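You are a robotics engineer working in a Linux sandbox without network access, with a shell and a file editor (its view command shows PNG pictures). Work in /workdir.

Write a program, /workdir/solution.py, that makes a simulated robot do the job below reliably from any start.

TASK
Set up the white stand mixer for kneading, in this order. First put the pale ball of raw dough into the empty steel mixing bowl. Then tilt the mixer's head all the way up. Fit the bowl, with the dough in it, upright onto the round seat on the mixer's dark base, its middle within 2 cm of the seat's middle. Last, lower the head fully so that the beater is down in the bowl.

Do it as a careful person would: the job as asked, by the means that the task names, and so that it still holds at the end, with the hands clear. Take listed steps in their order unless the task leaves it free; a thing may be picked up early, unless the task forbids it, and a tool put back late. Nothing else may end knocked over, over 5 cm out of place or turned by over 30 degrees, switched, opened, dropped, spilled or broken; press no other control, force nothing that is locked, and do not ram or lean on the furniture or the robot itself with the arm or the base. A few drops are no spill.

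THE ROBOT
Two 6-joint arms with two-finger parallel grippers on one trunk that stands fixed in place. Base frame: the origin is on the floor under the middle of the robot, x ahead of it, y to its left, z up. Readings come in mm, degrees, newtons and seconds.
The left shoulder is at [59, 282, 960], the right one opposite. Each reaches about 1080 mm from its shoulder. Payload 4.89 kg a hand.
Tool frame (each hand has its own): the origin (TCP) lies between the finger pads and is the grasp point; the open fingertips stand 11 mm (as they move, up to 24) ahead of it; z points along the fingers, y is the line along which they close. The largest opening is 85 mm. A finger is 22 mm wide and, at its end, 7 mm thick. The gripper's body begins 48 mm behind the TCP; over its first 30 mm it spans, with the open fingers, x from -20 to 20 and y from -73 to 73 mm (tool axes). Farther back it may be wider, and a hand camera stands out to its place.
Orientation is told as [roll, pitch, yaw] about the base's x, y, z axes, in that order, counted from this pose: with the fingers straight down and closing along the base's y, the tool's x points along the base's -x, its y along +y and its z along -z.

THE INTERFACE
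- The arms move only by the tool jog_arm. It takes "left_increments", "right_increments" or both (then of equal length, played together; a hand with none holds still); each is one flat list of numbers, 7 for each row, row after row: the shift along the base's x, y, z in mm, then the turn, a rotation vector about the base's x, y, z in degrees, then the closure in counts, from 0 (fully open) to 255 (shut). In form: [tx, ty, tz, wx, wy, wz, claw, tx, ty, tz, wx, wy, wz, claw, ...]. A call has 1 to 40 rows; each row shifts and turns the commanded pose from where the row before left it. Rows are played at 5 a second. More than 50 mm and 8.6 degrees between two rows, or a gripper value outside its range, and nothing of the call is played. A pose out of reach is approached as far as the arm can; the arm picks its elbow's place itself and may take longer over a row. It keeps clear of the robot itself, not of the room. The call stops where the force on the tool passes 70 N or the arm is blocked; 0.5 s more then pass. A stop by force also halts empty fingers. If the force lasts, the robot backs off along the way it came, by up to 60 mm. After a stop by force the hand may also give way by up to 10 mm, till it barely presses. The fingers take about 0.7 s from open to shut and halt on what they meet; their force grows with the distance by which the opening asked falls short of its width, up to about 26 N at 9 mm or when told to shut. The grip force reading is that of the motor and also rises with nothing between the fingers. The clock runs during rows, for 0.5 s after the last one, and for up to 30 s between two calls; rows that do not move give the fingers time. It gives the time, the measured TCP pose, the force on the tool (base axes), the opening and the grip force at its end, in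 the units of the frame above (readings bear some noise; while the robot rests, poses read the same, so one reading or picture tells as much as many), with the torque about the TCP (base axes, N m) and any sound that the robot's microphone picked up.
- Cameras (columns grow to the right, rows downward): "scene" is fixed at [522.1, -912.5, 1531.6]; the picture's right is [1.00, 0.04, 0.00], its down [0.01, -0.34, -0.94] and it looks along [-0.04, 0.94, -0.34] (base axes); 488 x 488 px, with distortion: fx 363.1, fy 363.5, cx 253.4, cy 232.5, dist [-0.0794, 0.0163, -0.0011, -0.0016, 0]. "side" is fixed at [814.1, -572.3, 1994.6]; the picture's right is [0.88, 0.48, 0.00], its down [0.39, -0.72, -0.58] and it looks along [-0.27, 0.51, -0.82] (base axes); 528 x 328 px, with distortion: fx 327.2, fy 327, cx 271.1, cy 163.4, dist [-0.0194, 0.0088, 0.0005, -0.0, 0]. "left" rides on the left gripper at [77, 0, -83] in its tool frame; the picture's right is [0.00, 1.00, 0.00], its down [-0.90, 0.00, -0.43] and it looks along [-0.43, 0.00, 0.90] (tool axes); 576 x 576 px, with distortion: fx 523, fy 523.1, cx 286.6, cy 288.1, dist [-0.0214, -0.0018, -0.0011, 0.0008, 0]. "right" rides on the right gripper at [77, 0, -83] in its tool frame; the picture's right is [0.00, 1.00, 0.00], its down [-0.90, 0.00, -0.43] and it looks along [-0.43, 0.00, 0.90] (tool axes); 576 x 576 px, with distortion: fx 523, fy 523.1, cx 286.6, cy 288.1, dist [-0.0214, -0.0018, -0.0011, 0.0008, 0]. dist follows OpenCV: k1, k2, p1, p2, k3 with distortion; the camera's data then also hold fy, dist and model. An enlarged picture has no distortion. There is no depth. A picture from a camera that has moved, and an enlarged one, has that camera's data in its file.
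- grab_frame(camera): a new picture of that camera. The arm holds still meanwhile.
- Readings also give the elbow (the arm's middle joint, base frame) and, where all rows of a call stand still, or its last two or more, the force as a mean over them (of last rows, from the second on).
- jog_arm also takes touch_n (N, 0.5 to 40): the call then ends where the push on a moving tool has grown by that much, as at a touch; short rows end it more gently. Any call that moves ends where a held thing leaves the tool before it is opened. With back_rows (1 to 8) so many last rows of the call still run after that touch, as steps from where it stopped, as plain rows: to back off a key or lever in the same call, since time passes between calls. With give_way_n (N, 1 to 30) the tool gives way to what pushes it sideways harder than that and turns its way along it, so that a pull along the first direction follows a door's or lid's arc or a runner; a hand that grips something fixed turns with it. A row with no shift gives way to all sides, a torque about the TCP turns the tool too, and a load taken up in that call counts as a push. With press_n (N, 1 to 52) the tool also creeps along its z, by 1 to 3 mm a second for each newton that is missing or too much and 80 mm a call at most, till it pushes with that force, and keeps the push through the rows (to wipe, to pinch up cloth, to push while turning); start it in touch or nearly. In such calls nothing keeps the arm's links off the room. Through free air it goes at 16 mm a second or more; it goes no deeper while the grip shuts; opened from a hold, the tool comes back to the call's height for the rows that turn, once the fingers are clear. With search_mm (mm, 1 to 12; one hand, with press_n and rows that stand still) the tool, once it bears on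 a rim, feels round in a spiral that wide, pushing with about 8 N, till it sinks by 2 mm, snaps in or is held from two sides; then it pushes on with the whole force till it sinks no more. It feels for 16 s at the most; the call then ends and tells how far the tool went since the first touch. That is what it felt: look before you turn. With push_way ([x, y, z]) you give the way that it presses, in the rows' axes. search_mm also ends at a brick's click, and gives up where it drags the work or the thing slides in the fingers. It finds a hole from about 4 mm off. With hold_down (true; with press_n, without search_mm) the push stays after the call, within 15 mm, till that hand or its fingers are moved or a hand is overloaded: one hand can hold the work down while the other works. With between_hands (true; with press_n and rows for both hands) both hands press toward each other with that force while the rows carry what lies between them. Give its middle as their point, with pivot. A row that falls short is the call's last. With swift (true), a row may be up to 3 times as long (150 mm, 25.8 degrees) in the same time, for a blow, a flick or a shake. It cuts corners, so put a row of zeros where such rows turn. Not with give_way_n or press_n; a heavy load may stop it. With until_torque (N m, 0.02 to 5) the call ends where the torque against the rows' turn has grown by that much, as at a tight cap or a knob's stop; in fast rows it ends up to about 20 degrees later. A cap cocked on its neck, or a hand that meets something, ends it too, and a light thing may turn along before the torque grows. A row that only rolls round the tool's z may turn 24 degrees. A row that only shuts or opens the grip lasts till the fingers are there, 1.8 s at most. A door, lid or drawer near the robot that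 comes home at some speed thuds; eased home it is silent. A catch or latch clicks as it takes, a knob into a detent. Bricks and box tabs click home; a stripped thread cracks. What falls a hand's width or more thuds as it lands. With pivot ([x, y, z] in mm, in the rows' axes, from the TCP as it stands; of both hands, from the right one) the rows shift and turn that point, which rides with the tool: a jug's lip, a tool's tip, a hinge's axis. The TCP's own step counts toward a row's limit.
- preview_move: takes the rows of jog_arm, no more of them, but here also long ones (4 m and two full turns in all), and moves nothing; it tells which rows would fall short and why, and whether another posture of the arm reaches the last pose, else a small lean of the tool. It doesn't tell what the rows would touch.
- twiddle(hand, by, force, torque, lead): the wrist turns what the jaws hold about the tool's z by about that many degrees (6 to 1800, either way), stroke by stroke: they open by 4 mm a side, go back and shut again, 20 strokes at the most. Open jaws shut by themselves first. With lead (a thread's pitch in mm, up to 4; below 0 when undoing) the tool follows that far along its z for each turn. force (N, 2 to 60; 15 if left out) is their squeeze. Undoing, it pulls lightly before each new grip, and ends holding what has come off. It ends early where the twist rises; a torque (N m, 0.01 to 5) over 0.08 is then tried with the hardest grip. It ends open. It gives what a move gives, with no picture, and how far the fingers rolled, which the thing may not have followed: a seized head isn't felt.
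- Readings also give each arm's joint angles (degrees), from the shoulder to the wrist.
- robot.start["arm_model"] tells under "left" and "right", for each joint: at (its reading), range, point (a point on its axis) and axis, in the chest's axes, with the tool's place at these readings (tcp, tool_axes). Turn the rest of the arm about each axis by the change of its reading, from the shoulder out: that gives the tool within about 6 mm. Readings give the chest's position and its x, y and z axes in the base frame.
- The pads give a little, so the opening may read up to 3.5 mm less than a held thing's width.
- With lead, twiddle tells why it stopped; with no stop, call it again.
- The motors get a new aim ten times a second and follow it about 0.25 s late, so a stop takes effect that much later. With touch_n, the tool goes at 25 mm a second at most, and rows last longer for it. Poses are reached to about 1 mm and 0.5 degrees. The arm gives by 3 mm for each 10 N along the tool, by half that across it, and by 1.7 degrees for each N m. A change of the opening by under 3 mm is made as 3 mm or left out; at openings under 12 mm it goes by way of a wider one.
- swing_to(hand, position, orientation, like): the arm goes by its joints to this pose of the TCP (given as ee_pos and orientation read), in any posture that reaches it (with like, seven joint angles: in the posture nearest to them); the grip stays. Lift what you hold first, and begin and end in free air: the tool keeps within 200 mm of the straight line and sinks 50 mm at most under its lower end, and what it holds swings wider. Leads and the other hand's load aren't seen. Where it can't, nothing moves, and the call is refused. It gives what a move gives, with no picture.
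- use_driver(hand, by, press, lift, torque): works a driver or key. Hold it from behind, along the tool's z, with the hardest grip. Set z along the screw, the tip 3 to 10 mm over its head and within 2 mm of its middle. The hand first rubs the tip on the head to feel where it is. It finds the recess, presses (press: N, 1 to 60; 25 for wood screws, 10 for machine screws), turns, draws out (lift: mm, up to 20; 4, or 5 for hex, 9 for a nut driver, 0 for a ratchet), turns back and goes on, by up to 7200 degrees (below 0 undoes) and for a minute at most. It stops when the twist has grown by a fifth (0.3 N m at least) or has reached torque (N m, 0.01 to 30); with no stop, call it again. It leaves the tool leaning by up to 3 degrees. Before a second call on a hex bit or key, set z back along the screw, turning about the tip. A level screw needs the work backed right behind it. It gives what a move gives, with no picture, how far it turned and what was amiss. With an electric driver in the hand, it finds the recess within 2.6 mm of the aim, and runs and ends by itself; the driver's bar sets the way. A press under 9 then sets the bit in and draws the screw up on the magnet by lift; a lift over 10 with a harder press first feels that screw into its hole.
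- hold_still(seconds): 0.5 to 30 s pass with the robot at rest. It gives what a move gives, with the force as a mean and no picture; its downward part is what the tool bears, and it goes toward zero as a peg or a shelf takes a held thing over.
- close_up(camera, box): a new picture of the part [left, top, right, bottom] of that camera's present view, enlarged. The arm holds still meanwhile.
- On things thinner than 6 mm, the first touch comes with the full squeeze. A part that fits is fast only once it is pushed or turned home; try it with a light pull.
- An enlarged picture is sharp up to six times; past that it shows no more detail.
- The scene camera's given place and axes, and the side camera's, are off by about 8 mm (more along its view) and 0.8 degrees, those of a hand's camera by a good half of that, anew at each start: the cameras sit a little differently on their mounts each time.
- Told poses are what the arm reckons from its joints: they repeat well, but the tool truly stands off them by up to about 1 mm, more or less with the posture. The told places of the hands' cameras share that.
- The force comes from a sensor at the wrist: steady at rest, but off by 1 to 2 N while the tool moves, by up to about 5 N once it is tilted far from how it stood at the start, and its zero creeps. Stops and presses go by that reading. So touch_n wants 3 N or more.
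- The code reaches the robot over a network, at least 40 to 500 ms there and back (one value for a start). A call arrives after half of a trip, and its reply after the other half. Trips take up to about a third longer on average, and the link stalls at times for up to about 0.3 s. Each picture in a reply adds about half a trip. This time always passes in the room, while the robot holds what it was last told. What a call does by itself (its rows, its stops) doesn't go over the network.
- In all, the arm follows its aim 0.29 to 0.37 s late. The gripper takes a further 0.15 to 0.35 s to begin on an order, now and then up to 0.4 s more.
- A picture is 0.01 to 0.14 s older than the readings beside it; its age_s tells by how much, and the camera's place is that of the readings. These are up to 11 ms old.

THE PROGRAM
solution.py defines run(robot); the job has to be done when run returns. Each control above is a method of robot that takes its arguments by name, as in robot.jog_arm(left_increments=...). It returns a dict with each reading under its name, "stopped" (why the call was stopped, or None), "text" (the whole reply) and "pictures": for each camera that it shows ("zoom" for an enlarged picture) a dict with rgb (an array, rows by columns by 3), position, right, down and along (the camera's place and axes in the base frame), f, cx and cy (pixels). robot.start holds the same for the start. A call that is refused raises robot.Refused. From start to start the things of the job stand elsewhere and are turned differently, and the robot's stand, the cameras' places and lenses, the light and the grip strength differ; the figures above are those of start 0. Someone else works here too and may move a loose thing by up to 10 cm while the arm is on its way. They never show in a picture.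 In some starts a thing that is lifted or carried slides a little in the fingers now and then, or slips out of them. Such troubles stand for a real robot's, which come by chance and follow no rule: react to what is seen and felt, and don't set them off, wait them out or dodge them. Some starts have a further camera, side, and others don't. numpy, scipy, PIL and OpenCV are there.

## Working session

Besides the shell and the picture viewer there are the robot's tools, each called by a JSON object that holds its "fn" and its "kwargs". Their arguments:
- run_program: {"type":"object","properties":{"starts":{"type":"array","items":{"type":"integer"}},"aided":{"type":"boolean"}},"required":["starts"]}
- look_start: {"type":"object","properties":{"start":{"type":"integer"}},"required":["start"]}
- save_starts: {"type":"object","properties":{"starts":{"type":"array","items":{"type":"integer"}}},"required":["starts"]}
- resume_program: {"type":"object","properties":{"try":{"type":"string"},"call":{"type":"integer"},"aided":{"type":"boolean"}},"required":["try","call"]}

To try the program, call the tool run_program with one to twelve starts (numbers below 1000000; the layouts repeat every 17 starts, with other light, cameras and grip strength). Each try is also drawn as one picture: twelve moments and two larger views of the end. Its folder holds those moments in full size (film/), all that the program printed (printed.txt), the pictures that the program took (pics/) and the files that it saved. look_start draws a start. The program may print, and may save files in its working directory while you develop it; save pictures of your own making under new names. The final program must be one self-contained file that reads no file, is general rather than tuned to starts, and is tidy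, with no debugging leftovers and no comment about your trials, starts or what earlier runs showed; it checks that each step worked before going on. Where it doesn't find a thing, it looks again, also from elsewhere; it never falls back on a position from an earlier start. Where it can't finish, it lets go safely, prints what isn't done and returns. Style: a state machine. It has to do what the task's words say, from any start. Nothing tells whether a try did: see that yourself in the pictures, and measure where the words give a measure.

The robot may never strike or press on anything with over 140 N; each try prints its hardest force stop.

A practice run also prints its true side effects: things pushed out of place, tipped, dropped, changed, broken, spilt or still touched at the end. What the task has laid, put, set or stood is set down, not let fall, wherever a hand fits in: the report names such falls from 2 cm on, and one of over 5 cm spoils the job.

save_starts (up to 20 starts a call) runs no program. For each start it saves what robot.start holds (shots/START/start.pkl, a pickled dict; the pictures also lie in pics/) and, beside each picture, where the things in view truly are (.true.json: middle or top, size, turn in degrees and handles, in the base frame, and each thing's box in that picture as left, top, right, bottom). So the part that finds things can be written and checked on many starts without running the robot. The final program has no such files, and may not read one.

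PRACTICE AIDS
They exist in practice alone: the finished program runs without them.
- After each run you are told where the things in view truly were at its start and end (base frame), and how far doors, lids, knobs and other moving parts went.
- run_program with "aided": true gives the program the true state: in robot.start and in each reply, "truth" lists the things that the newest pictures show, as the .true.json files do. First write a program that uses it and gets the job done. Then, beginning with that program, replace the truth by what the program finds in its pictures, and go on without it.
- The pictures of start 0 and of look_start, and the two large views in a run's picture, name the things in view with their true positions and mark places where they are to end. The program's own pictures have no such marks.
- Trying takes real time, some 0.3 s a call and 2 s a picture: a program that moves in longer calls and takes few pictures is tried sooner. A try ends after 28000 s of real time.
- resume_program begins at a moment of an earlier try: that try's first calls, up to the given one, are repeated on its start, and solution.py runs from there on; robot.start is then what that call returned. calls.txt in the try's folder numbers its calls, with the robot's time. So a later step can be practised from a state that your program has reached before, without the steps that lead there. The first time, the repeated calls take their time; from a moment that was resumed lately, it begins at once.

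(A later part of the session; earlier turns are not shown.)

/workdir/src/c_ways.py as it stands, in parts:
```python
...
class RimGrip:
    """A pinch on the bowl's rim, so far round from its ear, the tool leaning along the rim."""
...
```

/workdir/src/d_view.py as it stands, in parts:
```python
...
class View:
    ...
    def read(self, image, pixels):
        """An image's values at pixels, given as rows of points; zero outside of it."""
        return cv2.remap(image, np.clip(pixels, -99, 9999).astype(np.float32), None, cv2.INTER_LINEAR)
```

{"fn": "run_program", "kwargs": {"starts": [123453,123454,123458,123461,123463,123464,123452,123466], "aided": true}}

```text
start 123453: the program ran to its end; ended at 415 s after 262 calls; force stops 0; side effects: none; picture: runs/022_start123453/film.png
truly, at the start (base frame, mm): ball of dough middle [680.0, -400.0, 929.0]; mixer bowl top [755.0, 153.0, 916.0], turned 0.0 degrees; stand mixer head middle [781.0, -105.0, 1196.0], turned to -0.0 degrees (shut 0.0, open 50.0); mixer bowl middle [773.0, 153.0, 985.0], turned 0.0 degrees; stand mixer middle [770.0, -104.0, 1022.0], turned -94.0 degrees; stand mixer beater middle [700.0, -99.0, 1041.0], turned to 0.0 degrees (shut 0.0, open 180.0); stand mixer speed dial middle [850.0, -182.0, 1198.0], turned to 0.0 degrees (shut 0.0, open 120.0); kettle lid middle [819.0, 435.0, 1125.0], turned to -0.0 degrees (shut 0.0, open 82.0); kettle switch middle [721.0, 383.0, 948.0], turned to 0.0 degrees (shut 0.0, open 14.0); kettle middle [818.0, 407.0, 1024.0], turned -90.0 degrees
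truly, at the end (base frame, mm): ball of dough middle [709.0, -102.0, 984.0]; mixer bowl top [707.0, -93.0, 957.0], turned -90.0 degrees; stand mixer head middle [781.0, -105.0, 1197.0], turned to 0.5 degrees (shut 0.0, open 50.0); mixer bowl middle [707.0, -111.0, 1026.0], turned -90.0 degrees; stand mixer middle [770.0, -104.0, 1022.0], turned -94.0 degrees
truly, parts that move: stand mixer head turns from 0 (shut) to 50 (open) degrees: -0 at the start, -0 to 50 on the way, 0.5 at the end; stand mixer beater turns from 0 (shut) to 180 (open) degrees: 0 at the start, -14 to 0.1 on the way, -11.7 at the end; stand mixer speed dial turns from 0 (shut) to 120 (open) degrees: 0 at the start, 0 to 0 on the way, 0 at the end; kettle lid turns from 0 (shut) to 82 (open) degrees: -0 at the start, -0 to -0 on the way, -0 at the end; kettle switch turns from 0 (shut) to 14 (open) degrees: 0 at the start, 0 to 0 on the way, 0 at the end; top oven counter drawer slides from 0 (shut) to 475 (open) mm: 0 at the start, 0 to 0 on the way, 0 at the end; second oven counter drawer slides from 0 (shut) to 475 (open) mm: 0 at the start, 0 to 0 on the way, 0 at the end
Done: the dough is in the bowl, the bowl on its seat and the head down.

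start 123454: the program ran to its end; ended at 328 s after 214 calls; force stops 0; side effects: none; picture: runs/022_start123454/film.png
truly, at the start (base frame, mm): ball of dough middle [680.0, -350.0, 929.0]; mixer bowl top [616.0, 219.0, 916.0], turned 0.0 degrees; stand mixer head middle [715.0, -105.0, 1196.0], turned to -0.0 degrees (shut 0.0, open 50.0); mixer bowl middle [634.0, 219.0, 985.0], turned 0.0 degrees; stand mixer middle [704.0, -106.0, 1022.0], turned -88.0 degrees; kettle switch middle [721.0, 433.0, 948.0], turned to 0.0 degrees (shut 0.0, open 14.0); kettle lid middle [819.0, 485.0, 1125.0], turned to -0.0 degrees (shut 0.0, open 82.0); kettle middle [818.0, 457.0, 1024.0], turned -90.0 degrees
truly, at the end (base frame, mm): ball of dough middle [649.0, -115.0, 984.0]; stand mixer head middle [715.0, -105.0, 1197.0], turned to 0.5 degrees (shut 0.0, open 50.0); mixer bowl middle [646.0, -120.0, 1026.0], turned -84.0 degrees; stand mixer middle [704.0, -106.0, 1022.0], turned -88.0 degrees
truly, parts that move: stand mixer head turns from 0 (shut) to 50 (open) degrees: -0 at the start, -0 to 50 on the way, 0.5 at the end; kettle switch turns from 0 (shut) to 14 (open) degrees: 0 at the start, 0 to 0 on the way, 0 at the end; kettle lid turns from 0 (shut) to 82 (open) degrees: -0 at the start, -0 to -0 on the way, -0 at the end; stand mixer speed dial turns from 0 (shut) to 120 (open) degrees: 0 at the start, 0 to 0 on the way, 0 at the end; stand mixer beater turns from 0 (shut) to 180 (open) degrees: 0 at the start, -40.8 to 0.1 on the way, -40.8 at the end; top oven counter drawer slides from 0 (shut) to 475 (open) mm: 0 at the start, 0 to 0 on the way, 0 at the end; second oven counter drawer slides from 0 (shut) to 475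 (open) mm: 0 at the start, 0 to 0 on the way, 0 at the end
Done: the dough is in the bowl, the bowl on its seat and the head down.

start 123458: the program ran to its end; ended at 650 s after 433 calls; force stops 0; side effects: none; picture: runs/022_start123458/film.png
truly, at the start (base frame, mm): ball of dough middle [680.0, -350.0, 929.0]; mixer bowl top [670.0, 195.0, 916.0], turned 0.0 degrees; stand mixer head middle [736.0, -95.0, 1196.0], turned to -0.0 degrees (shut 0.0, open 50.0); mixer bowl middle [688.0, 195.0, 985.0], turned 0.0 degrees; stand mixer middle [726.0, -92.0, 1022.0], turned -105.0 degrees; stand mixer speed dial middle [789.0, -185.0, 1198.0], turned to 0.0 degrees (shut 0.0, open 120.0); stand mixer beater middle [659.0, -74.0, 1041.0], turned to 0.0 degrees (shut 0.0, open 180.0); kettle switch middle [721.0, 433.0, 948.0], turned to 0.0 degrees (shut 0.0, open 14.0); kettle lid middle [819.0, 485.0, 1125.0], turned to -0.0 degrees (shut 0.0, open 82.0); kettle middle [818.0, 457.0, 1024.0], turned -90.0 degrees
truly, at the end (base frame, mm): ball of dough middle [660.0, -91.0, 984.0]; mixer bowl top [664.0, -78.0, 957.0], turned -100.0 degrees; stand mixer head middle [737.0, -95.0, 1196.0], turned to 0.3 degrees (shut 0.0, open 50.0); mixer bowl middle [661.0, -96.0, 1026.0], turned -100.0 degrees; stand mixer middle [726.0, -92.0, 1022.0], turned -105.0 degrees
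truly, parts that move: stand mixer head turns from 0 (shut) to 50 (open) degrees: -0 at the start, -0 to 50 on the way, 0.3 at the end; stand mixer speed dial turns from 0 (shut) to 120 (open) degrees: 0 at the start, 0 to 0 on the way, 0 at the end; stand mixer beater turns from 0 (shut) to 180 (open) degrees: 0 at the start, -57.3 to 7.3 on the way, -57.3 at the end; kettle switch turns from 0 (shut) to 14 (open) degrees: 0 at the start, 0 to 0 on the way, 0 at the end; kettle lid turns from 0 (shut) to 82 (open) degrees: -0 at the start, -0 to -0 on the way, -0 at the end; top oven counter drawer slides from 0 (shut) to 475 (open) mm: 0 at the start, 0 to 0 on the way, 0 at the end; second oven counter drawer slides from 0 (shut) to 475 (open) mm: 0 at the start, 0 to 0 on the way, 0 at the end
Done: the dough is in the bowl, the bowl on its seat and the head down.

start 123461: the program ran to its end; ended at 514 s after 268 calls; force stops 0; side effects: none; picture: runs/022_start123461/film.png
truly, at the start (base frame, mm): ball of dough middle [730.0, -350.0, 929.0]; mixer bowl top [697.0, 235.0, 916.0], turned 0.0 degrees; stand mixer head middle [826.0, -73.0, 1196.0], turned to -0.0 degrees (shut 0.0, open 50.0); mixer bowl middle [715.0, 235.0, 985.0], turned 0.0 degrees; stand mixer middle [815.0, -75.0, 1022.0], turned -78.0 degrees; stand mixer beater middle [747.0, -89.0, 1041.0], turned to 0.0 degrees (shut 0.0, open 180.0); kettle switch middle [771.0, 433.0, 948.0], turned to 0.0 degrees (shut 0.0, open 14.0); kettle lid middle [869.0, 485.0, 1125.0], turned to -0.0 degrees (shut 0.0, open 82.0)
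truly, at the end (base frame, mm): ball of dough middle [760.0, -85.0, 985.0]; mixer bowl top [740.0, -75.0, 957.0], turned -77.0 degrees; stand mixer head middle [826.0, -72.0, 1197.0], turned to 0.5 degrees (shut 0.0, open 50.0); mixer bowl middle [744.0, -93.0, 1026.0], turned -77.0 degrees; stand mixer middle [815.0, -75.0, 1022.0], turned -78.0 degrees
truly, parts that move: stand mixer head turns from 0 (shut) to 50 (open) degrees: -0 at the start, -0 to 50 on the way, 0.5 at the end; stand mixer beater turns from 0 (shut) to 180 (open) degrees: 0 at the start, 0 to 38.8 on the way, 38.8 at the end; kettle switch turns from 0 (shut) to 14 (open) degrees: 0 at the start, 0 to 0 on the way, 0 at the end; kettle lid turns from 0 (shut) to 82 (open) degrees: -0 at the start, -0 to -0 on the way, -0 at the end; stand mixer speed dial turns from 0 (shut) to 120 (open) degrees: 0 at the start, 0 to 0 on the way, 0 at the end; top oven counter drawer slides from 0 (shut) to 475 (open) mm: 0 at the start, 0 to 0 on the way, 0 at the end; second oven counter drawer slides from 0 (shut) to 475 (open) mm: 0 at the start, 0 to 0 on the way, 0 at the end
seat_bowl: the left hand stopped on its way: stopped in row 37 (left hand): the force on the tool changed by as much as was asked; the commanded pose now lies on the row's line, as far along as the tool got
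Done: the dough is in the bowl, the bowl on its seat and the head down.

start 123463: the program ran to its end; ended at 397 s after 224 calls; force stops 0; side effects: none; picture: runs/022_start123463/film.png
truly, at the start (base frame, mm): ball of dough middle [680.0, -450.0, 929.0]; stand mixer head middle [827.0, -206.0, 1196.0], turned to -0.0 degrees (shut 0.0, open 50.0); mixer bowl middle [761.0, 125.0, 985.0], turned 0.0 degrees; stand mixer middle [817.0, -201.0, 1022.0], turned -116.0 degrees; stand mixer beater middle [754.0, -170.0, 1041.0], turned to 0.0 degrees (shut 0.0, open 180.0); kettle lid middle [819.0, 385.0, 1125.0], turned to -0.0 degrees (shut 0.0, open 82.0); stand mixer speed dial middle [861.0, -304.0, 1198.0], turned to 0.0 degrees (shut 0.0, open 120.0); kettle switch middle [721.0, 333.0, 948.0], turned to 0.0 degrees (shut 0.0, open 14.0); kettle middle [818.0, 357.0, 1024.0], turned -90.0 degrees; kettle base middle [818.0, 388.0, 921.0], turned -90.0 degrees
truly, at the end (base frame, mm): ball of dough middle [765.0, -171.0, 984.0]; mixer bowl top [742.0, -175.0, 957.0], turned 47.0 degrees; stand mixer head middle [827.0, -206.0, 1197.0], turned to 0.8 degrees (shut 0.0, open 50.0); mixer bowl middle [755.0, -161.0, 1026.0], turned 47.0 degrees; stand mixer middle [817.0, -201.0, 1022.0], turned -116.0 degrees
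truly, parts that move: stand mixer head turns from 0 (shut) to 50 (open) degrees: -0 at the start, -0 to 50 on the way, 0.8 at the end; stand mixer beater turns from 0 (shut) to 180 (open) degrees: 0 at the start, -17.6 to 0.1 on the way, -17.6 at the end; kettle lid turns from 0 (shut) to 82 (open) degrees: -0 at the start, -0 to -0 on the way, -0 at the end; stand mixer speed dial turns from 0 (shut) to 120 (open) degrees: 0 at the start, 0 to 0 on the way, 0 at the end; kettle switch turns from 0 (shut) to 14 (open) degrees: 0 at the start, 0 to 0 on the way, 0 at the end; top oven counter drawer slides from 0 (shut) to 475 (open) mm: 0 at the start, 0 to 0 on the way, 0 at the end; second oven counter drawer slides from 0 (shut) to 475 (open) mm: 0 at the start, 0 to 0 on the way, 0 at the end
Done: the dough is in the bowl, the bowl on its seat and the head down.

start 123464: the program ran to its end; ended at 375 s after 225 calls; force stops 0; side effects: none; picture: runs/022_start123464/film.png
truly, at the start (base frame, mm): ball of dough middle [680.0, -400.0, 929.0]; mixer bowl top [626.0, 170.0, 916.0], turned 0.0 degrees; stand mixer head middle [948.0, -111.0, 1196.0], turned to -0.0 degrees (shut 0.0, open 50.0); mixer bowl middle [644.0, 170.0, 985.0], turned 0.0 degrees; stand mixer middle [937.0, -112.0, 1022.0], turned -87.0 degrees; kettle lid middle [819.0, 435.0, 1125.0], turned to -0.0 degrees (shut 0.0, open 82.0); kettle switch middle [721.0, 383.0, 948.0], turned to 0.0 degrees (shut 0.0, open 14.0); kettle middle [818.0, 407.0, 1024.0], turned -90.0 degrees; stand mixer beater middle [867.0, -116.0, 1041.0], turned to 0.0 degrees (shut 0.0, open 180.0)
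truly, at the end (base frame, mm): ball of dough middle [844.0, -112.0, 984.0]; mixer bowl top [832.0, -105.0, 957.0], turned -91.0 degrees; stand mixer head middle [919.0, -117.0, 1197.0], turned to 0.5 degrees (shut 0.0, open 50.0); mixer bowl middle [832.0, -124.0, 1026.0], turned -91.0 degrees; stand mixer middle [908.0, -117.0, 1022.0], turned -90.0 degrees; kettle lid middle [819.0, 435.0, 1125.0], turned to -0.0 degrees (shut 0.0, open 82.0)
truly, parts that move: stand mixer head turns from 0 (shut) to 50 (open) degrees: -0 at the start, -0 to 50 on the way, 0.5 at the end; kettle lid turns from 0 (shut) to 82 (open) degrees: -0 at the start, -0 to -0 on the way, -0 at the end; kettle switch turns from 0 (shut) to 14 (open) degrees: 0 at the start, 0 to 0 on the way, 0 at the end; stand mixer beater turns from 0 (shut) to 180 (open) degrees: 0 at the start, 0 to 71.3 on the way, 71.3 at the end; stand mixer speed dial turns from 0 (shut) to 120 (open) degrees: 0 at the start, 0 to 0 on the way, 0 at the end; top oven counter drawer slides from 0 (shut) to 475 (open) mm: 0 at the start, 0 to 0 on the way, 0 at the end; second oven counter drawer slides from 0 (shut) to 475 (open) mm: 0 at the start, 0 to 0 on the way, 0 at the end
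Done: the dough is in the bowl, the bowl on its seat and the head down.

start 123452: the program ran to its end; ended at 370 s after 215 calls; force stops 0; side effects: none; picture: runs/022_start123452/film.png
truly, at the start (base frame, mm): ball of dough middle [730.0, -400.0, 929.0]; mixer bowl top [812.0, 83.0, 916.0], turned 0.0 degrees; stand mixer head middle [947.0, -174.0, 1196.0], turned to -0.0 degrees (shut 0.0, open 50.0); mixer bowl middle [830.0, 83.0, 985.0], turned 0.0 degrees; stand mixer middle [937.0, -174.0, 1022.0], turned -92.0 degrees; kettle switch middle [771.0, 383.0, 948.0], turned to 0.0 degrees (shut 0.0, open 14.0); kettle lid middle [869.0, 435.0, 1125.0], turned to -0.0 degrees (shut 0.0, open 82.0); kettle middle [868.0, 407.0, 1024.0], turned -90.0 degrees
truly, at the end (base frame, mm): ball of dough middle [879.0, -172.0, 985.0]; mixer bowl top [863.0, -158.0, 957.0], turned -73.0 degrees; stand mixer head middle [947.0, -174.0, 1197.0], turned to 0.5 degrees (shut 0.0, open 50.0); mixer bowl middle [868.0, -175.0, 1026.0], turned -73.0 degrees; stand mixer middle [937.0, -174.0, 1022.0], turned -92.0 degrees
truly, parts that move: stand mixer head turns from 0 (shut) to 50 (open) degrees: -0 at the start, -0 to 50 on the way, 0.5 at the end; kettle switch turns from 0 (shut) to 14 (open) degrees: 0 at the start, 0 to 0 on the way, 0 at the end; kettle lid turns from 0 (shut) to 82 (open) degrees: -0 at the start, -0 to -0 on the way, -0 at the end; stand mixer beater turns from 0 (shut) to 180 (open) degrees: -0 at the start, -0.7 to 39.2 on the way, 39.2 at the end; stand mixer speed dial turns from 0 (shut) to 120 (open) degrees: 0 at the start, 0 to 0 on the way, 0 at the end; top oven counter drawer slides from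 0 (shut) to 475 (open) mm: 0 at the start, 0 to 0 on the way, 0 at the end; second oven counter drawer slides from 0 (shut) to 475 (open) mm: 0 at the start, 0 to 0 on the way, 0 at the end
Done: the dough is in the bowl, the bowl on its seat and the head down.

start 123466: the program ran to its end; ended at 372 s after 211 calls; force stops 0; side effects: none; picture: runs/022_start123466/film.png
truly, at the start (base frame, mm): ball of dough middle [730.0, -400.0, 929.0]; stand mixer head middle [993.0, -97.0, 1196.0], turned to -0.0 degrees (shut 0.0, open 50.0); mixer bowl middle [747.0, 161.0, 985.0], turned 0.0 degrees; stand mixer middle [982.0, -97.0, 1022.0], turned -93.0 degrees; kettle switch middle [771.0, 383.0, 948.0], turned to 0.0 degrees (shut 0.0, open 14.0); kettle lid middle [869.0, 435.0, 1125.0], turned to -0.0 degrees (shut 0.0, open 82.0); kettle middle [868.0, 407.0, 1024.0], turned -90.0 degrees
truly, at the end (base frame, mm): ball of dough middle [908.0, -96.0, 987.0]; mixer bowl top [890.0, -85.0, 957.0], turned -93.0 degrees; stand mixer head middle [969.0, -92.0, 1196.0], turned to 0.4 degrees (shut 0.0, open 50.0); mixer bowl middle [889.0, -103.0, 1026.0], turned -93.0 degrees; stand mixer middle [958.0, -92.0, 1022.0], turned -90.0 degrees; kettle lid middle [869.0, 435.0, 1125.0], turned to -0.0 degrees (shut 0.0, open 82.0)
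truly, parts that move: stand mixer head turns from 0 (shut) to 50 (open) degrees: -0 at the start, -0 to 50 on the way, 0.4 at the end; kettle switch turns from 0 (shut) to 14 (open) degrees: 0 at the start, 0 to 0 on the way, 0 at the end; kettle lid turns from 0 (shut) to 82 (open) degrees: -0 at the start, -0 to -0 on the way, -0 at the end; stand mixer beater turns from 0 (shut) to 180 (open) degrees: 0 at the start, -8.3 to 5.7 on the way, 0 at the end; stand mixer speed dial turns from 0 (shut) to 120 (open) degrees: 0 at the start, 0 to 0 on the way, 0 at the end; top oven counter drawer slides from 0 (shut) to 475 (open) mm: 0 at the start, 0 to 0 on the way, 0 at the end; second oven counter drawer slides from 0 (shut) to 475 (open) mm: 0 at the start, 0 to 0 on the way, 0 at the end
Done: the dough is in the bowl, the bowl on its seat and the head down.
```

```bash
cd /workdir && python dev/seat.py 022; for s in 123458 123461; do echo "== $s"; grep -v -E "^  tilt|^check mixer|^ear|^BarGrip|^follow dough|dough weight|dough down|moved ball|^settled" runs/022_start$s/log.txt | sed -n '/STATE seat_bowl/,$p' | sed 's/stopped in row//; s/the force on the tool change[d ]*//; s/  */ /g' | cut -c1-130; done; grep -h "bowl off" runs/022_start1234{52,53,54,63,64,66}/log.txt | tr '\n' ';'
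```

```text
022_start123452   15 r  210 -30 | place err: mixer   3.5 -15.0  grip  12.7  -8.7 | drag  -3.0  -0.0 | end   3.6 -15.0  ear -15.4   1.2 tilt 0.5
022_start123453   16 l  225  30 | place err: mixer  -2.7  -9.8  grip   4.3  -9.3 | drag  -6.2   2.8 | end  -5.9  -7.1  ear  -6.6   6.4 tilt 0.5
022_start123454   0 l  195  15 | place err: mixer  -5.4 -13.3  grip  11.4  -8.8 | drag  -8.1   7.0 | end -10.5  -6.4  ear  -5.8  10.8 tilt 0.5
022_start123458   4 l  150 -15 | place err: mixer   5.7 -12.4  grip   8.3  10.9 | drag -15.5  15.2 | end  -6.7   2.8  ear   3.4   6.4 tilt 0.3
022_start123461   7 r  150 -30 | place err: mixer   2.3 -15.2  grip  12.2   9.3 | drag  -1.8  -0.3 | end   3.4 -15.5  ear -15.6  -3.0 tilt 0.5
022_start123463   9 l  165  30 | place err: mixer  11.4   8.9  grip  13.5  -5.1 | drag  -5.8   0.1 | end   8.6   9.0  ear -11.1   5.7 tilt 0.8
022_start123464   10 l  225 -30 | place err: mixer   5.0 -10.3  grip  10.8  -3.7 | drag  -2.1  -0.3 | end   5.9 -10.6  ear -10.6  -5.9 tilt 0.5
022_start123466   12 r  225 -30 | place err: mixer   2.2  -6.9  grip   6.6  -3.0 | drag  -7.2  -0.7 | end  -2.0  -7.6  ear  -7.7   1.6 tilt 0.4
== 123458
STATE seat_bowl 261.6
RimGrip(hand='left', flip=1, around=195, lean=15) [ 658.1 -63.4 951. -105. ]
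follow bowl [ 0.4 -1.7 0. ]
bowl weight 10.5 4.8 33.6 [-0.23, 0.96, 0.0]
 moved mixer bowl [603.0, 223.0, 985.0] [656.0, -82.0, 1038.0] -102.0 1 shot 28
STOP 5 (left hand): [ 656.3 32.7 1093.3] [ 658.1 34.6 1062. ] [ 0. -0.8 -7.8] 3.7
 set down 3 [ 656.7 33.1 1092.4] [-1.4 3.3 2.2] [0.82, 0.02, -0.08] 3.7
 moved mixer bowl [656.0, -82.0, 1038.0] [657.0, -83.0, 1026.0] -101.0 0 shot 29
bowl off [ 0.2 -8.6 0. ] 9.4
STATE lower_head 336.2
follow bowl [-2.1 -2. 0. ]
bowl off [-8.4 0.2 0. ] 20.1
STATE raise_head 425.8
STATE seat_bowl 516.8
RimGrip(hand='left', flip=1, around=150, lean=-15) [ 658.3 -63.7 951. -105. ]
MISS 3.6 [ 724.8 8.3 1153.4] [ 724.1 11.8 1154.2] [-0.3 0. 1.1] [19.1, 32.0, 0.0, 51.4, 95.6, 81.0, -24.6] 
follow bowl [-1.1 -0.7 0. ]
bowl weight 9.5 3.7 32.5 [0.84, -0.82, 0.05]
 moved mixer bowl [663.0, -93.0, 1026.0] [652.0, -78.0, 1048.0] -101.0 1 shot 43
STOP 7 (left hand): [ 727.7 5.8 1083.5] [ 727.6 5.6 1062. ] [ 0.1 -0.5 -8. ] 3.7
 set down 3 [ 727.4 7.1 1082.5] [1.9 1. 0.2] [0.35, -0.63, 0.08] 3.3
 moved mixer bowl [652.0, -78.0, 1048.0] [649.0, -77.0, 1026.0] -104.0 0 shot 44
bowl off [ 8.8 -12.2 0. ] 15.0
STATE lower_head 565.6
follow bowl [-1.9 -1.8 0. ]
 moved mixer bowl [649.0, -77.0, 1026.0] [661.0, -96.0, 1026.0] -100.0 0 shot 48
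bowl off [-7.4 3.3 0. ] 8.1
== 123461
STATE seat_bowl 214.9
RimGrip(hand='left', flip=1, around=225, lean=30) [741.8 -80. 951. -75. ]
follow bowl [-0.6 -0.8 0. ]
bowl weight 3.3 8.3 30.8 [-0.39, 0.6, 0.06]
STOP 37 (left hand): [ 639.4 15.8 1113.5] [ 656.9 -31. 1105. ] [ 1.1 -0.6 -8.9] 9.9
TROUBLE the left hand stopped on its way: 37 (left hand): by as much as was asked; the commanded pose now lies on the row's line, 
STOP 9 (left hand): [ 605.1 110.7 1070.9] [605. 110.4 985. ] [ 0.7 -1.2 -8.7] 9.6
 set down 2 [ 605.1 111.3 1069.9] [-0.8 -0.5 -4.5] [0.0, 0.71, 0.02] 9.6
STATE survey 287.0
 moved mixer bowl [715.0, 235.0, 985.0] [696.0, 123.0, 985.0] -46.0 0 shot 19
survey err m[ 2.2 0.4 0.4 -0.1] b[ 0.6 -0.3 0. -1.9] None True
STATE seat_bowl 306.0
RimGrip(hand='right', flip=-1, around=150, lean=-30) [743.1 -80.9 951. -75. ]
follow bowl [1.2 2.4 0. ]
bowl weight 10.8 7.7 30.6 [0.84, 0.29, -0.03]
 moved mixer bowl [696.0, 123.0, 985.0] [742.0, -92.0, 1042.0] -79.0 4 shot 27
STOP 6 (right hand): [ 771.1 13.2 1086.7] [ 768.5 13.8 1062. ] [-0.5 0.1 -8.1] 6.1
 set down 5 [ 769.8 13.8 1082.6] [-0.7 2.5 2. ] [0.38, -0.25, -0.01] 5.1
 moved mixer bowl [742.0, -92.0, 1042.0] [742.0, -93.0, 1026.0] -77.0 0 shot 28
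bowl off [ 6.5 -14.5 0. ] 15.9
STATE lower_head 403.6
follow bowl [-0.1 -0.7 0. ]
bowl off [ 2.9 -15. 0. ] 15.3
bowl off [  7.9 -14.    0. ] 16.0;bowl off [  3.9 -13.8   0. ] 14.4;bowl off [ 0.6 -8.9  0. ] 9.1;bowl off [-6.9 -6.3  0. ] 13.7;bowl off [ -2.7 -12.    0. ] 12.3;bowl off [-11.4  -6.3   0. ] 15.8;bowl off [13.4  7.4  0. ] 15.3;bowl off [ 6.9 10.   0. ] 12.2;bowl off [ 7.7 -9.8  0. ] 12.5;bowl off [  4.6 -10.9   0. ] 11.8;bowl off [ 4.4 -7.3  0. ] 11.6;bowl off [-3.  -7.1  0. ] 11.3;
```

```bash
cd /workdir && cat > dev/grips.py <<'E'
import sys,glob,re
rows=[]
for d in sorted(sum([glob.glob('runs/%s_*'%p) for p in sys.argv[1:]],[])):
    try: L=open(d+'/log.txt').read()
    except: continue
    for part in L.split('RimGrip(')[1:]:
        part=part.split('STATE')[0]
        g=re.match(r"hand='(\w+)', flip=(-?\d), around=(-?\d+), lean=(-?\d+)",part)
        w=re.search(r'bowl weight (\S+) (\S+) (\S+)',part)
        if not w or float(w[1])<7.5 and 'TROUBLE' not in part: continue
        z=re.findall(r'moved mixer bowl \[.*?\] \[\S+ \S+ (10[3-9]\d)\.0\] \S+ (\S+)',part)
        sd=re.search(r'set down (\d+) .*\] (\S+)\n',part)
        rows.append((int(g[4])*int(g[2]),abs(int(g[4])),float(w[3]),d[5:].replace('start',''),g[1][0],g[2],g[3],g[4],w[1],w[2],z[0] if z else '',sd and sd[2],'TROUBLE'*('TROUBLE' in part)))
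for r in sorted(rows,key=lambda r:(r[1],r[2])): print(*r[2:])
E
python dev/grips.py 016 017 018 021 022
```

```text
29.6 016_5001 r -1 225 15 9.9 7.6 ('1049', '3') 6.8 
30.5 022_123454 l 1 195 15 10.1 4.3 ('1051', '1') 4.0 
32.5 022_123458 l 1 150 -15 9.5 3.7 ('1048', '1') 3.3 
33.6 022_123458 l 1 195 15 10.5 4.8 ('1038', '1') 3.7 
36.6 021_123453 l 1 180 15 10.4 6.8 ('1044', '4') 6.0 
20.1 017_70015 l 1 165 30 10.2 10.5 ('1035', '9') 5.6 
23.2 018_666666 l 1 165 30 9.9 7.7 ('1045', '5') 5.9 
23.7 016_5006 l -1 150 -30 9.7 8.3 ('1040', '5') 6.5 
23.7 016_5010 r 1 285 30 9.8 8.1 ('1044', '6') 6.5 
23.8 017_6017 r -1 195 -30 10.8 7.7 ('1045', '4') 6.1 
24.4 017_6005 l 1 75 30 10.2 7.2 ('1047', '4') 5.5 
24.6 016_5008 r -1 195 -30 10.0 8.6 ('1041', '6') 6.8 
24.6 017_6002 r 1 195 30 10.0 7.2 ('1040', '5') 6.0 
24.7 016_5008 r -1 195 -30 10.9 7.2 ('1045', '4') 5.8 
25.3 018_777777 r -1 195 -30 10.3 6.8 ('1046', '4') 5.2 
26.2 017_6003 r -1 165 -30 10.5 8.2 ('1042', '6') 6.6 
26.4 017_6015 l 1 165 30 10.6 6.0 ('1048', '2') 4.8 
27.8 017_80014 r -1 195 -30 10.4 7.2 ('1044', '2') 5.1 
29.4 021_123464 r -1 210 -30 10.1 7.2 ('1041', '5') 6.0 
29.5 021_123464 r -1 195 -30 9.7 7.2  2.8 TROUBLE
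29.8 021_123464 l -1 195 -30 10.0 6.5  4.8 TROUBLE
29.8 022_123464 l -1 225 -30 9.8 10.0 ('1042', '6') 7.5 
30.1 016_5005 r 1 285 30 9.4 6.3 ('1045', '3') 5.1 
30.2 017_60041 l 1 180 30 9.5 10.4 ('1039', '7') 7.7 
30.6 022_123452 r -1 210 -30 10.5 7.6 ('1043', '6') 6.8 
30.6 022_123461 r -1 150 -30 10.8 7.7 ('1042', '4') 5.1 
30.8 022_123461 l 1 225 30 3.3 8.3  9.6 TROUBLE
32.3 021_123455 r 1 195 30 10.0 7.2 ('1041', '4') 5.6 
32.5 016_5007 l 1 165 30 9.8 7.1 ('1046', '4') 6.1 
32.7 016_5004 r -1 165 -30 10.0 7.3 ('1044', '5') 6.5 
34.0 021_123453 l -1 195 -30 9.9 4.4 ('1043', '2') 3.6 
34.1 017_60043 r -1 195 -30 10.1 5.6  4.0 TROUBLE
34.1 018_444444 r 1 195 30 10.3 6.8 ('1044', '5') 5.6 
34.5 017_60043 l 1 60 30 9.9 6.0 ('1045', '5') 4.8 
34.6 021_123462 l -1 135 -30 8.7 8.9  6.7 
34.8 021_123466 r -1 195 -30 10.1 7.2 ('1047', '3') 6.5 
34.9 018_60043 r -1 195 -30 9.3 7.2 ('1044', '4') 5.6 
35.0 022_123466 r -1 225 -30 9.8 7.2 ('1053', '0') 7.6 
35.2 017_6016 r -1 195 -30 11.4 6.5 ('1047', '2') 4.7 
35.3 016_5011 r 1 195 30 10.1 6.5 ('1045', '4') 6.1 
36.2 021_123459 r -1 165 -30 10.6 6.0  None TROUBLE
36.4 016_5002 l -1 270 -30 9.5 6.8 ('1045', '5') 6.4 
36.6 016_5003 r -1 165 -30 10.4 7.2 ('1047', '4') 6.4 
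36.7 017_6001 l 1 195 30 10.3 6.7 ('1043', '4') 5.2 
37.0 021_123459 r -1 180 -30 10.1 7.5 ('1046', '4') 6.9 
37.0 022_123453 l 1 225 30 9.5 7.2 ('1054', '0') 6.8 
37.3 021_3030 l 1 165 30 10.5 4.7 ('1053', '1') 4.7 
37.4 018_555555 r 1 285 30 10.5 6.9 ('1049', '4') 6.3 
38.3 021_123463 r -1 195 -30 10.4 4.8 ('1057', '2') 4.8 
38.9 021_123463 r -1 195 -30 9.7 4.4 ('1056', '2') 4.4 
39.3 021_123463 r -1 195 -30 9.9 5.3 ('1053', '1') 4.8 
39.5 016_5009 l 1 165 30 9.9 6.5 ('1048', '3') 3.9 
40.6 022_123463 l 1 165 30 9.7 6.9 ('1048', '3') 6.0 
40.8 021_123463 l 1 165 30 9.5 6.4 ('1048', '2') 6.0 
41.2 018_333333 l 1 165 30 10.2 6.1 ('1051', '1') 5.7 
41.5 018_222222 r -1 195 -30 10.4 5.3 ('1053', '0') 4.8 
41.7 018_888888 l 1 165 30 10.6 5.1 ('1052', '1') 4.8 
42.1 018_111111 l -1 195 -30 10.1 7.2 ('1046', '3') 6.7 
42.2 017_60031 l 1 165 30 10.3 5.2 ('1053', '1') 4.8 
43.2 018_999999 l -1 150 -30 10.2 6.1 ('1050', '2') 6.1 
```

```bash
cd /workdir && wc -l src/*.py && cat dev/build.sh && cat src/h_job.py
```

```text
  148 src/a_geom.py
  162 src/b_plan.py
  388 src/c_ways.py
   68 src/d_view.py
  203 src/e1_fit.py
  256 src/e2_find.py
  162 src/f_body.py
  185 src/g_scene.py
  364 src/h_job.py
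 1936 total
cd /workdir
if [ "$1" = final ]; then cat src/*.py | grep -v '^ *note(' > solution.py; else cat src/*.py dev/patch.py > solution.py; fi
python -m py_compile solution.py


# ---------------------------------------------------------------- the job

BAR_RADIUS = float(np.linalg.norm(GRIP_BAR - HINGE))
BAR_RISE = math.degrees(math.asin((GRIP_BAR - HINGE)[2] / BAR_RADIUS))
UP, DOWN = +1, -1

# Pushed harder than this at its upper stop, the mixer would tip; at the lower one the dough has to yield.
STOP_PUSH = {UP: 8.0, DOWN: 20.0}
STALLED = 0.1
TILT_WITHIN = 2.5

# How far the bowl may be off the seat's middle when it has just been set down, and at the end.
WELL_SEATED, SEATED = 16.5, 18.0
MAX_SEATINGS = 4

# A load is stopped at this push, and a thing that is seen this far from its place has been moved.
BUMP, MOVED = 12.0, 20.0
LEAST_WEIGHT = 1.5

MAX_STEPS, MAX_TROUBLES = 60, 10


@dataclass
class Load:
    """Something that a hand has taken up: the opening that frees it, tool poses over firm ground, its weight."""
    hand: str
    gap: float
    rests: list
    weight: float = 0.0


class Job:
    """The state machine: each state does one step, checks it, and names the next state."""

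    def __init__(self, robot):
        self.robot = robot
        self.body = Body(robot)
        self.scene = Scene(self.body)
        self.load = None
        self.seatings = 0
        self.margins = [ROOMY]
        self.grip, self.shunned = None, set()

    @property
    def room(self):
        return self.scene.room

    @property
    def mixer(self):
        return self.room.mixer

    @property
    def bowl(self):
        return self.room.bowl

    def run(self):
        state, troubles = "survey", 0
        for _ in range(MAX_STEPS):
            note("STATE", state, self.body.readings["time"])
            self.grip = None
            try:
                state = getattr(self, state)()
            except (Trouble, self.robot.Refused) as trouble:
                print(f"{state}: {trouble}")
                note("TROUBLE", str(trouble)[:200], self.body.readings["time"])
                troubles += 1
                self.shunned.add(self.grip)
                self.let_go()
                state = "survey"
            if state == "done":
                print("Done: the dough is in the bowl, the bowl on its seat and the head down.")
                return
            if troubles == MAX_TROUBLES:
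                break
        print("Not done:", ", ".join(self.steps_left()) or "checking the result")

    def off_seat(self):
        """How far the bowl is off the seat's middle: by its axis and, till it is seated again, by its outline too."""
        middles = [self.bowl.foot] + [self.bowl.middle] * (self.seatings < 2)
        return max(np.linalg.norm((middle - self.mixer.place(SEAT))[:2]) for middle in middles)

    def steps_left(self):
        """The steps that are still to do, in their order, by what was last seen."""
        if not self.scene.dough_in_bowl:
            return ["put_dough", "raise_head", "seat_bowl", "lower_head"]
        if self.off_seat() > SEATED:
            return ["raise_head"] * int(self.mixer.tilt < HEAD_UP - TILT_WITHIN) + ["seat_bowl", "lower_head"]
        return ["lower_head"] * int(self.mixer.tilt > TILT_WITHIN)

    def next_step(self):
        return (self.steps_left() + ["done"])[0]

    # -- states

    def survey(self):
        self.scene.survey()
        return self.next_step()

    def put_dough(self):
        plan = first_found(plan_dough_move(self.body.arms, self.room, self.scene.dough, self.shunned, margin)
                           for margin in self.margins)
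        if plan is None:
            return "make_room"
        self.grip, entry = plan
        note(self.grip)
        self.scene.park(other(self.grip.hand), self.bowl.foot + 100 * Z)
        if not self.pick_dough(self.grip):
            return "put_dough"
        self.bring_dough(self.grip.hand, entry)
        self.scene.look_at_bowl()
        if not self.scene.dough_in_bowl:
            raise Trouble("the dough is not seen in the bowl")
        return self.next_step()

    def make_room(self):
        """Set the bowl where a hand with the dough can reach into it."""
        self.margins = [ROOMY, TIGHT]
        self.scene.look_at_bowl(with_ear=True)
        plan = plan_room_making(self.body.arms, self.room, self.scene.dough, self.shunned)
        if plan is None:
            raise Trouble("there is no way to bring the dough into the bowl")
        self.carry_bowl(*plan)
        return "survey"

    def raise_head(self):
        self.scene.look_at_mixer()
        self.swing_head(UP)
        self.scene.look_at_mixer()
        if self.mixer.tilt < HEAD_UP - TILT_WITHIN:
            raise Trouble(f"the head is seen at {self.mixer.tilt:.0f} degrees only")
        return "seat_bowl"

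    def seat_bowl(self):
        if self.off_seat() > 3 * SEATED:
            self.scene.look_at_bowl(with_ear=True)
        plan = plan_seating(self.body.arms, self.room, self.shunned)
        if plan is None:
            raise Trouble("there is no way to bring the bowl to the seat")
        self.carry_bowl(*plan)
        self.seatings += 1
        self.scene.look_at_mixer(with_bowl=True)
        note("bowl off", self.mixer.local(self.bowl.foot) - SEAT, self.off_seat())
        if self.off_seat() > WELL_SEATED and self.seatings < MAX_SEATINGS:
            return "seat_bowl"
        return self.next_step()

    def lower_head(self):
        self.swing_head(DOWN)
        self.scene.look_at_mixer(with_bowl=True)
        note("bowl off", self.mixer.local(self.bowl.foot) - SEAT, self.off_seat())
        if self.mixer.tilt > TILT_WITHIN:
            raise Trouble(f"the head is still seen at {self.mixer.tilt:.0f} degrees")
        return self.next_step()

    # -- the dough

    def pick_dough(self, grip):
        """Pinch the dough and lift it. Returns False, with nothing touched, if it is seen to have moved."""
        body, scene, hand = self.body, self.scene, grip.hand
        body.set_gap(hand, OPEN)
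        if not body.travel(hand, self.room, backed(grip.pose(scene.dough.place), 150)):
            raise Trouble("there is no way to the dough")
        if scene.follow_dough(hand) > MOVED:
            return False
        hold = grip.pose(scene.dough.place)
        if not body.travel(hand, self.room, backed(hold, 50)):
            raise Trouble("there is no way down to the dough")
        empty = body.resting_force(hand)
        body.feel(hand, hold, 22)
        self.take(PINCH, Load(hand, GAP_DOUGH, [hold]))
        body.move(hand, [backed(hold, 30), raised(hold, DOUGH_LIFT)], GENTLE)
        self.weigh(empty, "dough")
        return True

    def bring_dough(self, hand, entry):
        """Carry the dough to the bowl and lay it on the bowl's bottom."""
        body, scene, arm = self.body, self.scene, self.body.arms[hand]
        end = dough_entry(self.bowl, entry)[0], entry
        way = first_found(plan_dough_carry(arm, self.room, body.aim[hand], end, margin)
                          for margin in (ROOMY, TIGHT, BEGUN))
        if way is None or not body.can_follow(hand, way[1:]):
            raise Trouble("there is no way to carry the dough to the bowl")
        body.move(hand, way[1:])
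        for _ in range(3):
            if scene.follow_bowl([scene.shoot(other(hand))], other(hand)) < UNMOVED:
                break
            entries, gaps = plan_dough_entry(arm, self.room, self.bowl)
            entry = entries[0]
            end = dough_entry(self.bowl, entry)[0], entry
            if gaps[0] < TIGHT or not body.travel(hand, self.room, end, DOUGH_HELD):
                raise Trouble("the bowl has been moved out of reach")
        if not body.holds(hand):
            raise Trouble("the dough has left the fingers")
        above, mouth, bottom = ((place, entry) for place in dough_entry(self.bowl, entry))
        body.move(hand, [above, mouth], GENTLE, touch_n=BUMP)
        self.set_down(raised(bottom, -10))
        note("dough down", body.pose(hand)[0], body.force(hand))
        if body.holds(hand) and body.pose(hand)[0][2] > bottom[0][2] + 45:
            raise Trouble("the dough does not get down to the bowl's bottom")
        self.release()
        body.move(hand, [mouth, above], GENTLE)

    # -- the head

    def swing_head(self, way):
        """Take the head by its bar and bring it to its upper or lower stop."""
        body, scene = self.body, self.scene
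        for grip in [grip for grip in plan_bar_grips(body.arms, self.room) if grip not in self.shunned][:12]:
            self.grip, hand = grip, grip.hand
            scene.park(other(hand), self.mixer.place(150 * Z))
            body.set_gap(hand, GAP_BAR)
            if body.travel(hand, self.room, backed(grip.pose(self.mixer), 90)):
                break
        else:
            raise Trouble("no hand can reach the head's bar")
        note(grip)
        views = [scene.shoot(h) for h in HANDS]
        scene.check_mixer(views)
        if way == DOWN and scene.follow_bowl(views, other(hand)) >= UNMOVED:
            raise Trouble("the bowl has been moved off its seat")
        hold = grip.pose(self.mixer)
        body.move(hand, [backed(hold, 45)])
        empty = body.resting_force(hand)
        if body.feel(hand, hold, 6):
            body.move(hand, [backed(body.aim[hand], 4)], SLOW)
        body.set_gap(hand, 0)
        if not 6 < body.gap(hand) < 22:
            raise Trouble("the fingers did not close on the head's bar")
        self.follow_arc(grip, way, empty)
        body.set_gap(hand, GAP_BAR)
        body.move(hand, [backed(body.aim[hand], 30), backed(body.aim[hand], 90)], GENTLE)

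    def follow_arc(self, grip, way, empty):
        """Lead the bar round the hinge in small steps, yielding across the arc, until the stop is felt."""
        body, hand = self.body, grip.hand
        pushes, firm, last_left = [], 0, math.inf
        for _ in range(120):
            bar = body.pose(hand)[0] - grip.pose(self.mixer)[0] + self.mixer.place(GRIP_BAR, head=True)
            rise = math.asin(np.clip((bar[2] - TOP - HINGE[2]) / BAR_RADIUS, -1, 1))
            tilt = math.degrees(rise) - BAR_RISE
            self.scene.know(mixer=replace(self.mixer, tilt=float(np.clip(tilt, 0, HEAD_UP))))
            if body.gap(hand) < 5:
                raise Trouble("the bar has left the fingers")
            outward = math.cos(rise) * self.mixer.forward + math.sin(rise) * Z
            onward = way * np.cross(outward, self.mixer.sideways)
            force = body.force(hand) - empty
            push, left = -force @ onward, HEAD_UP - tilt if way == UP else tilt
            note("  tilt %.1f push %.1f out %.1f side %.1f gap %.1f" % (tilt, push, force @ outward, force @ self.mixer.sideways, body.gap(hand)))
            resisted = push > min(pushes[-8:], default=0) + STOP_PUSH[way] or last_left - left < STALLED
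            firm, last_left = firm + 1 if left < 3.5 and resisted else 0, left
            if firm == 2 or left < -2.5 or push > 48:
                break
            pushes.append(push)
            step = 9.0 if left > 5.5 and push < 30 else 2.5
            shift = (step * onward + np.clip(force @ outward / 6, -4, 4) * outward
                     + np.clip(force @ self.mixer.sideways / 10, -2, 2) * self.mixer.sideways)
            ahead = replace(self.mixer, tilt=self.mixer.tilt + way * math.degrees(step / BAR_RADIUS))
            body.play(hand, densify([body.aim[hand], (body.aim[hand][0] + shift, grip.pose(ahead)[1])], 3.5)[1:])
        body.ease_off(hand, empty)
        if left > 5:
            raise Trouble(f"the head is stuck at {tilt:.0f} degrees")

    # -- the bowl

    def carry_bowl(self, grip, stations):
        """Pinch the bowl's rim, take it along the stations and set it down at the last."""
        body, scene, hand = self.body, self.scene, grip.hand
        self.grip = grip
        note(grip, stations[-1])
        scene.park(other(hand), (stations[0].foot + stations[-1].foot) / 2 + 100 * Z)
        body.set_gap(hand, GAP_RIM)
        if not body.travel(hand, self.room, backed(grip.pose(self.bowl), 80)):
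            raise Trouble("there is no way to the bowl's rim")
        views = [scene.shoot(h) for h in HANDS]
        scene.check_mixer(views)
        if scene.follow_bowl(views, other(hand)) >= UNMOVED:
            raise Trouble("the bowl is not seen where it stood")
        hold, way = grip.pose(self.bowl), [grip.pose(station) for station in stations[2:-1]]
        if not body.can_follow(hand, [hold, *way]):
            raise Trouble("the arm could not carry the bowl in this grip")
        body.move(hand, [backed(hold, 50)])
        empty = body.resting_force(hand)
        if body.feel(hand, hold, 6):
            raise Trouble("a finger has met the bowl's rim")
        rests = [grip.pose(station) for station in stations if stands_firm(self.room, station)]
        self.take(0, Load(hand, GAP_RIM, [hold, *rests]))
        if not 2 < body.gap(hand) < 16:
            raise Trouble("the fingers did not close on the bowl's rim")
        body.move(hand, [raised(hold, stations[1].z - stations[0].z)], SLOW)
        self.weigh(empty, "bowl")
        body.move(hand, way, GENTLE, touch_n=BUMP)
        if not body.holds(hand):
            raise Trouble("the bowl has left the fingers")
        scene.know(bowl=stations[-2])
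        scene.check_mixer([scene.shoot(other(hand))])
        if not self.set_down(raised(grip.pose(stations[-1]), -15)):
            raise Trouble("the bowl finds nothing to stand on")
        self.release()
        scene.know(bowl=stations[-1])
        body.move(hand, [backed(body.aim[hand], 65)], GENTLE)

    # -- holding and letting go

    def take(self, gap, load):
        self.load = load
        self.body.set_gap(load.hand, gap)
        self.body.trail[load.hand] = []
        self.body.resting_force(load.hand)

    def weigh(self, empty, name):
        hand = self.load.hand
        self.load.weight = (empty - self.body.resting_force(hand))[2]
        note(name, "weight", self.load.weight, self.body.gap(hand), self.body.readings[hand + "_grip_force"], self.body.readings[hand + "_ft_torque"])
        if self.load.weight < LEAST_WEIGHT or not self.body.holds(hand):
            raise Trouble(f"the {name} did not come up with the fingers")

    def set_down(self, lowest):
        """Lower the load towards a pose until its weight is off the hand. Returns whether it is."""
        body, hand = self.body, self.load.hand
        relieved = body.resting_force(hand)[2] + self.load.weight - 1
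        for _ in range(3):
            if body.aim[hand][0][2] < lowest[0][2] + 1 or not body.feel(hand, lowest, 4):
                break
            for _ in range(12):
                if body.force(hand)[2] > relieved or not body.holds(hand):
                    note("  set down", _, body.pose(hand)[0], body.force(hand), body.readings[hand + "_ft_torque"], body.gap(hand))
                    return True
                body.play(hand, [raised(body.aim[hand], -1.5)])
        return False

    def put_back(self):
        """Take the load back along its way until it is over firm ground, and set it down there."""
        body, hand = self.body, self.load.hand
        way_back = []
        for pose in reversed(body.trail[hand]):
            way_back.append(pose)
            if any(np.linalg.norm((pose[0] - rest[0])[:2]) < 12 for rest in self.load.rests):
                break
        if len(way_back) > 1:
            body.play(hand, paced([body.aim[hand], *way_back], GENTLE)[1:])
        self.set_down(raised(body.aim[hand], self.load.rests[0][0][2] - body.aim[hand][0][2] - SEAT[2] - 10))

    def release(self):
        self.body.set_gap(self.load.hand, self.load.gap)
        self.load = None

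    def let_go(self):
        """After a trouble: set a load down, open the hands and draw them back."""
        body = self.body
        if self.load and self.load.weight > LEAST_WEIGHT and body.holds(self.load.hand):
            self.put_back()
        if self.load:
            self.release()
        for hand in HANDS:
            if body.closure[hand] > counts(GAP_RIM):
                body.set_gap(hand, GAP_RIM)
            if body.closure[hand] > counts(OPEN) or body.clearance(hand, self.room) < 30:
                body.feel(hand, backed(body.aim[hand], 70), 10)


def run(robot):
    Job(robot).run()
```

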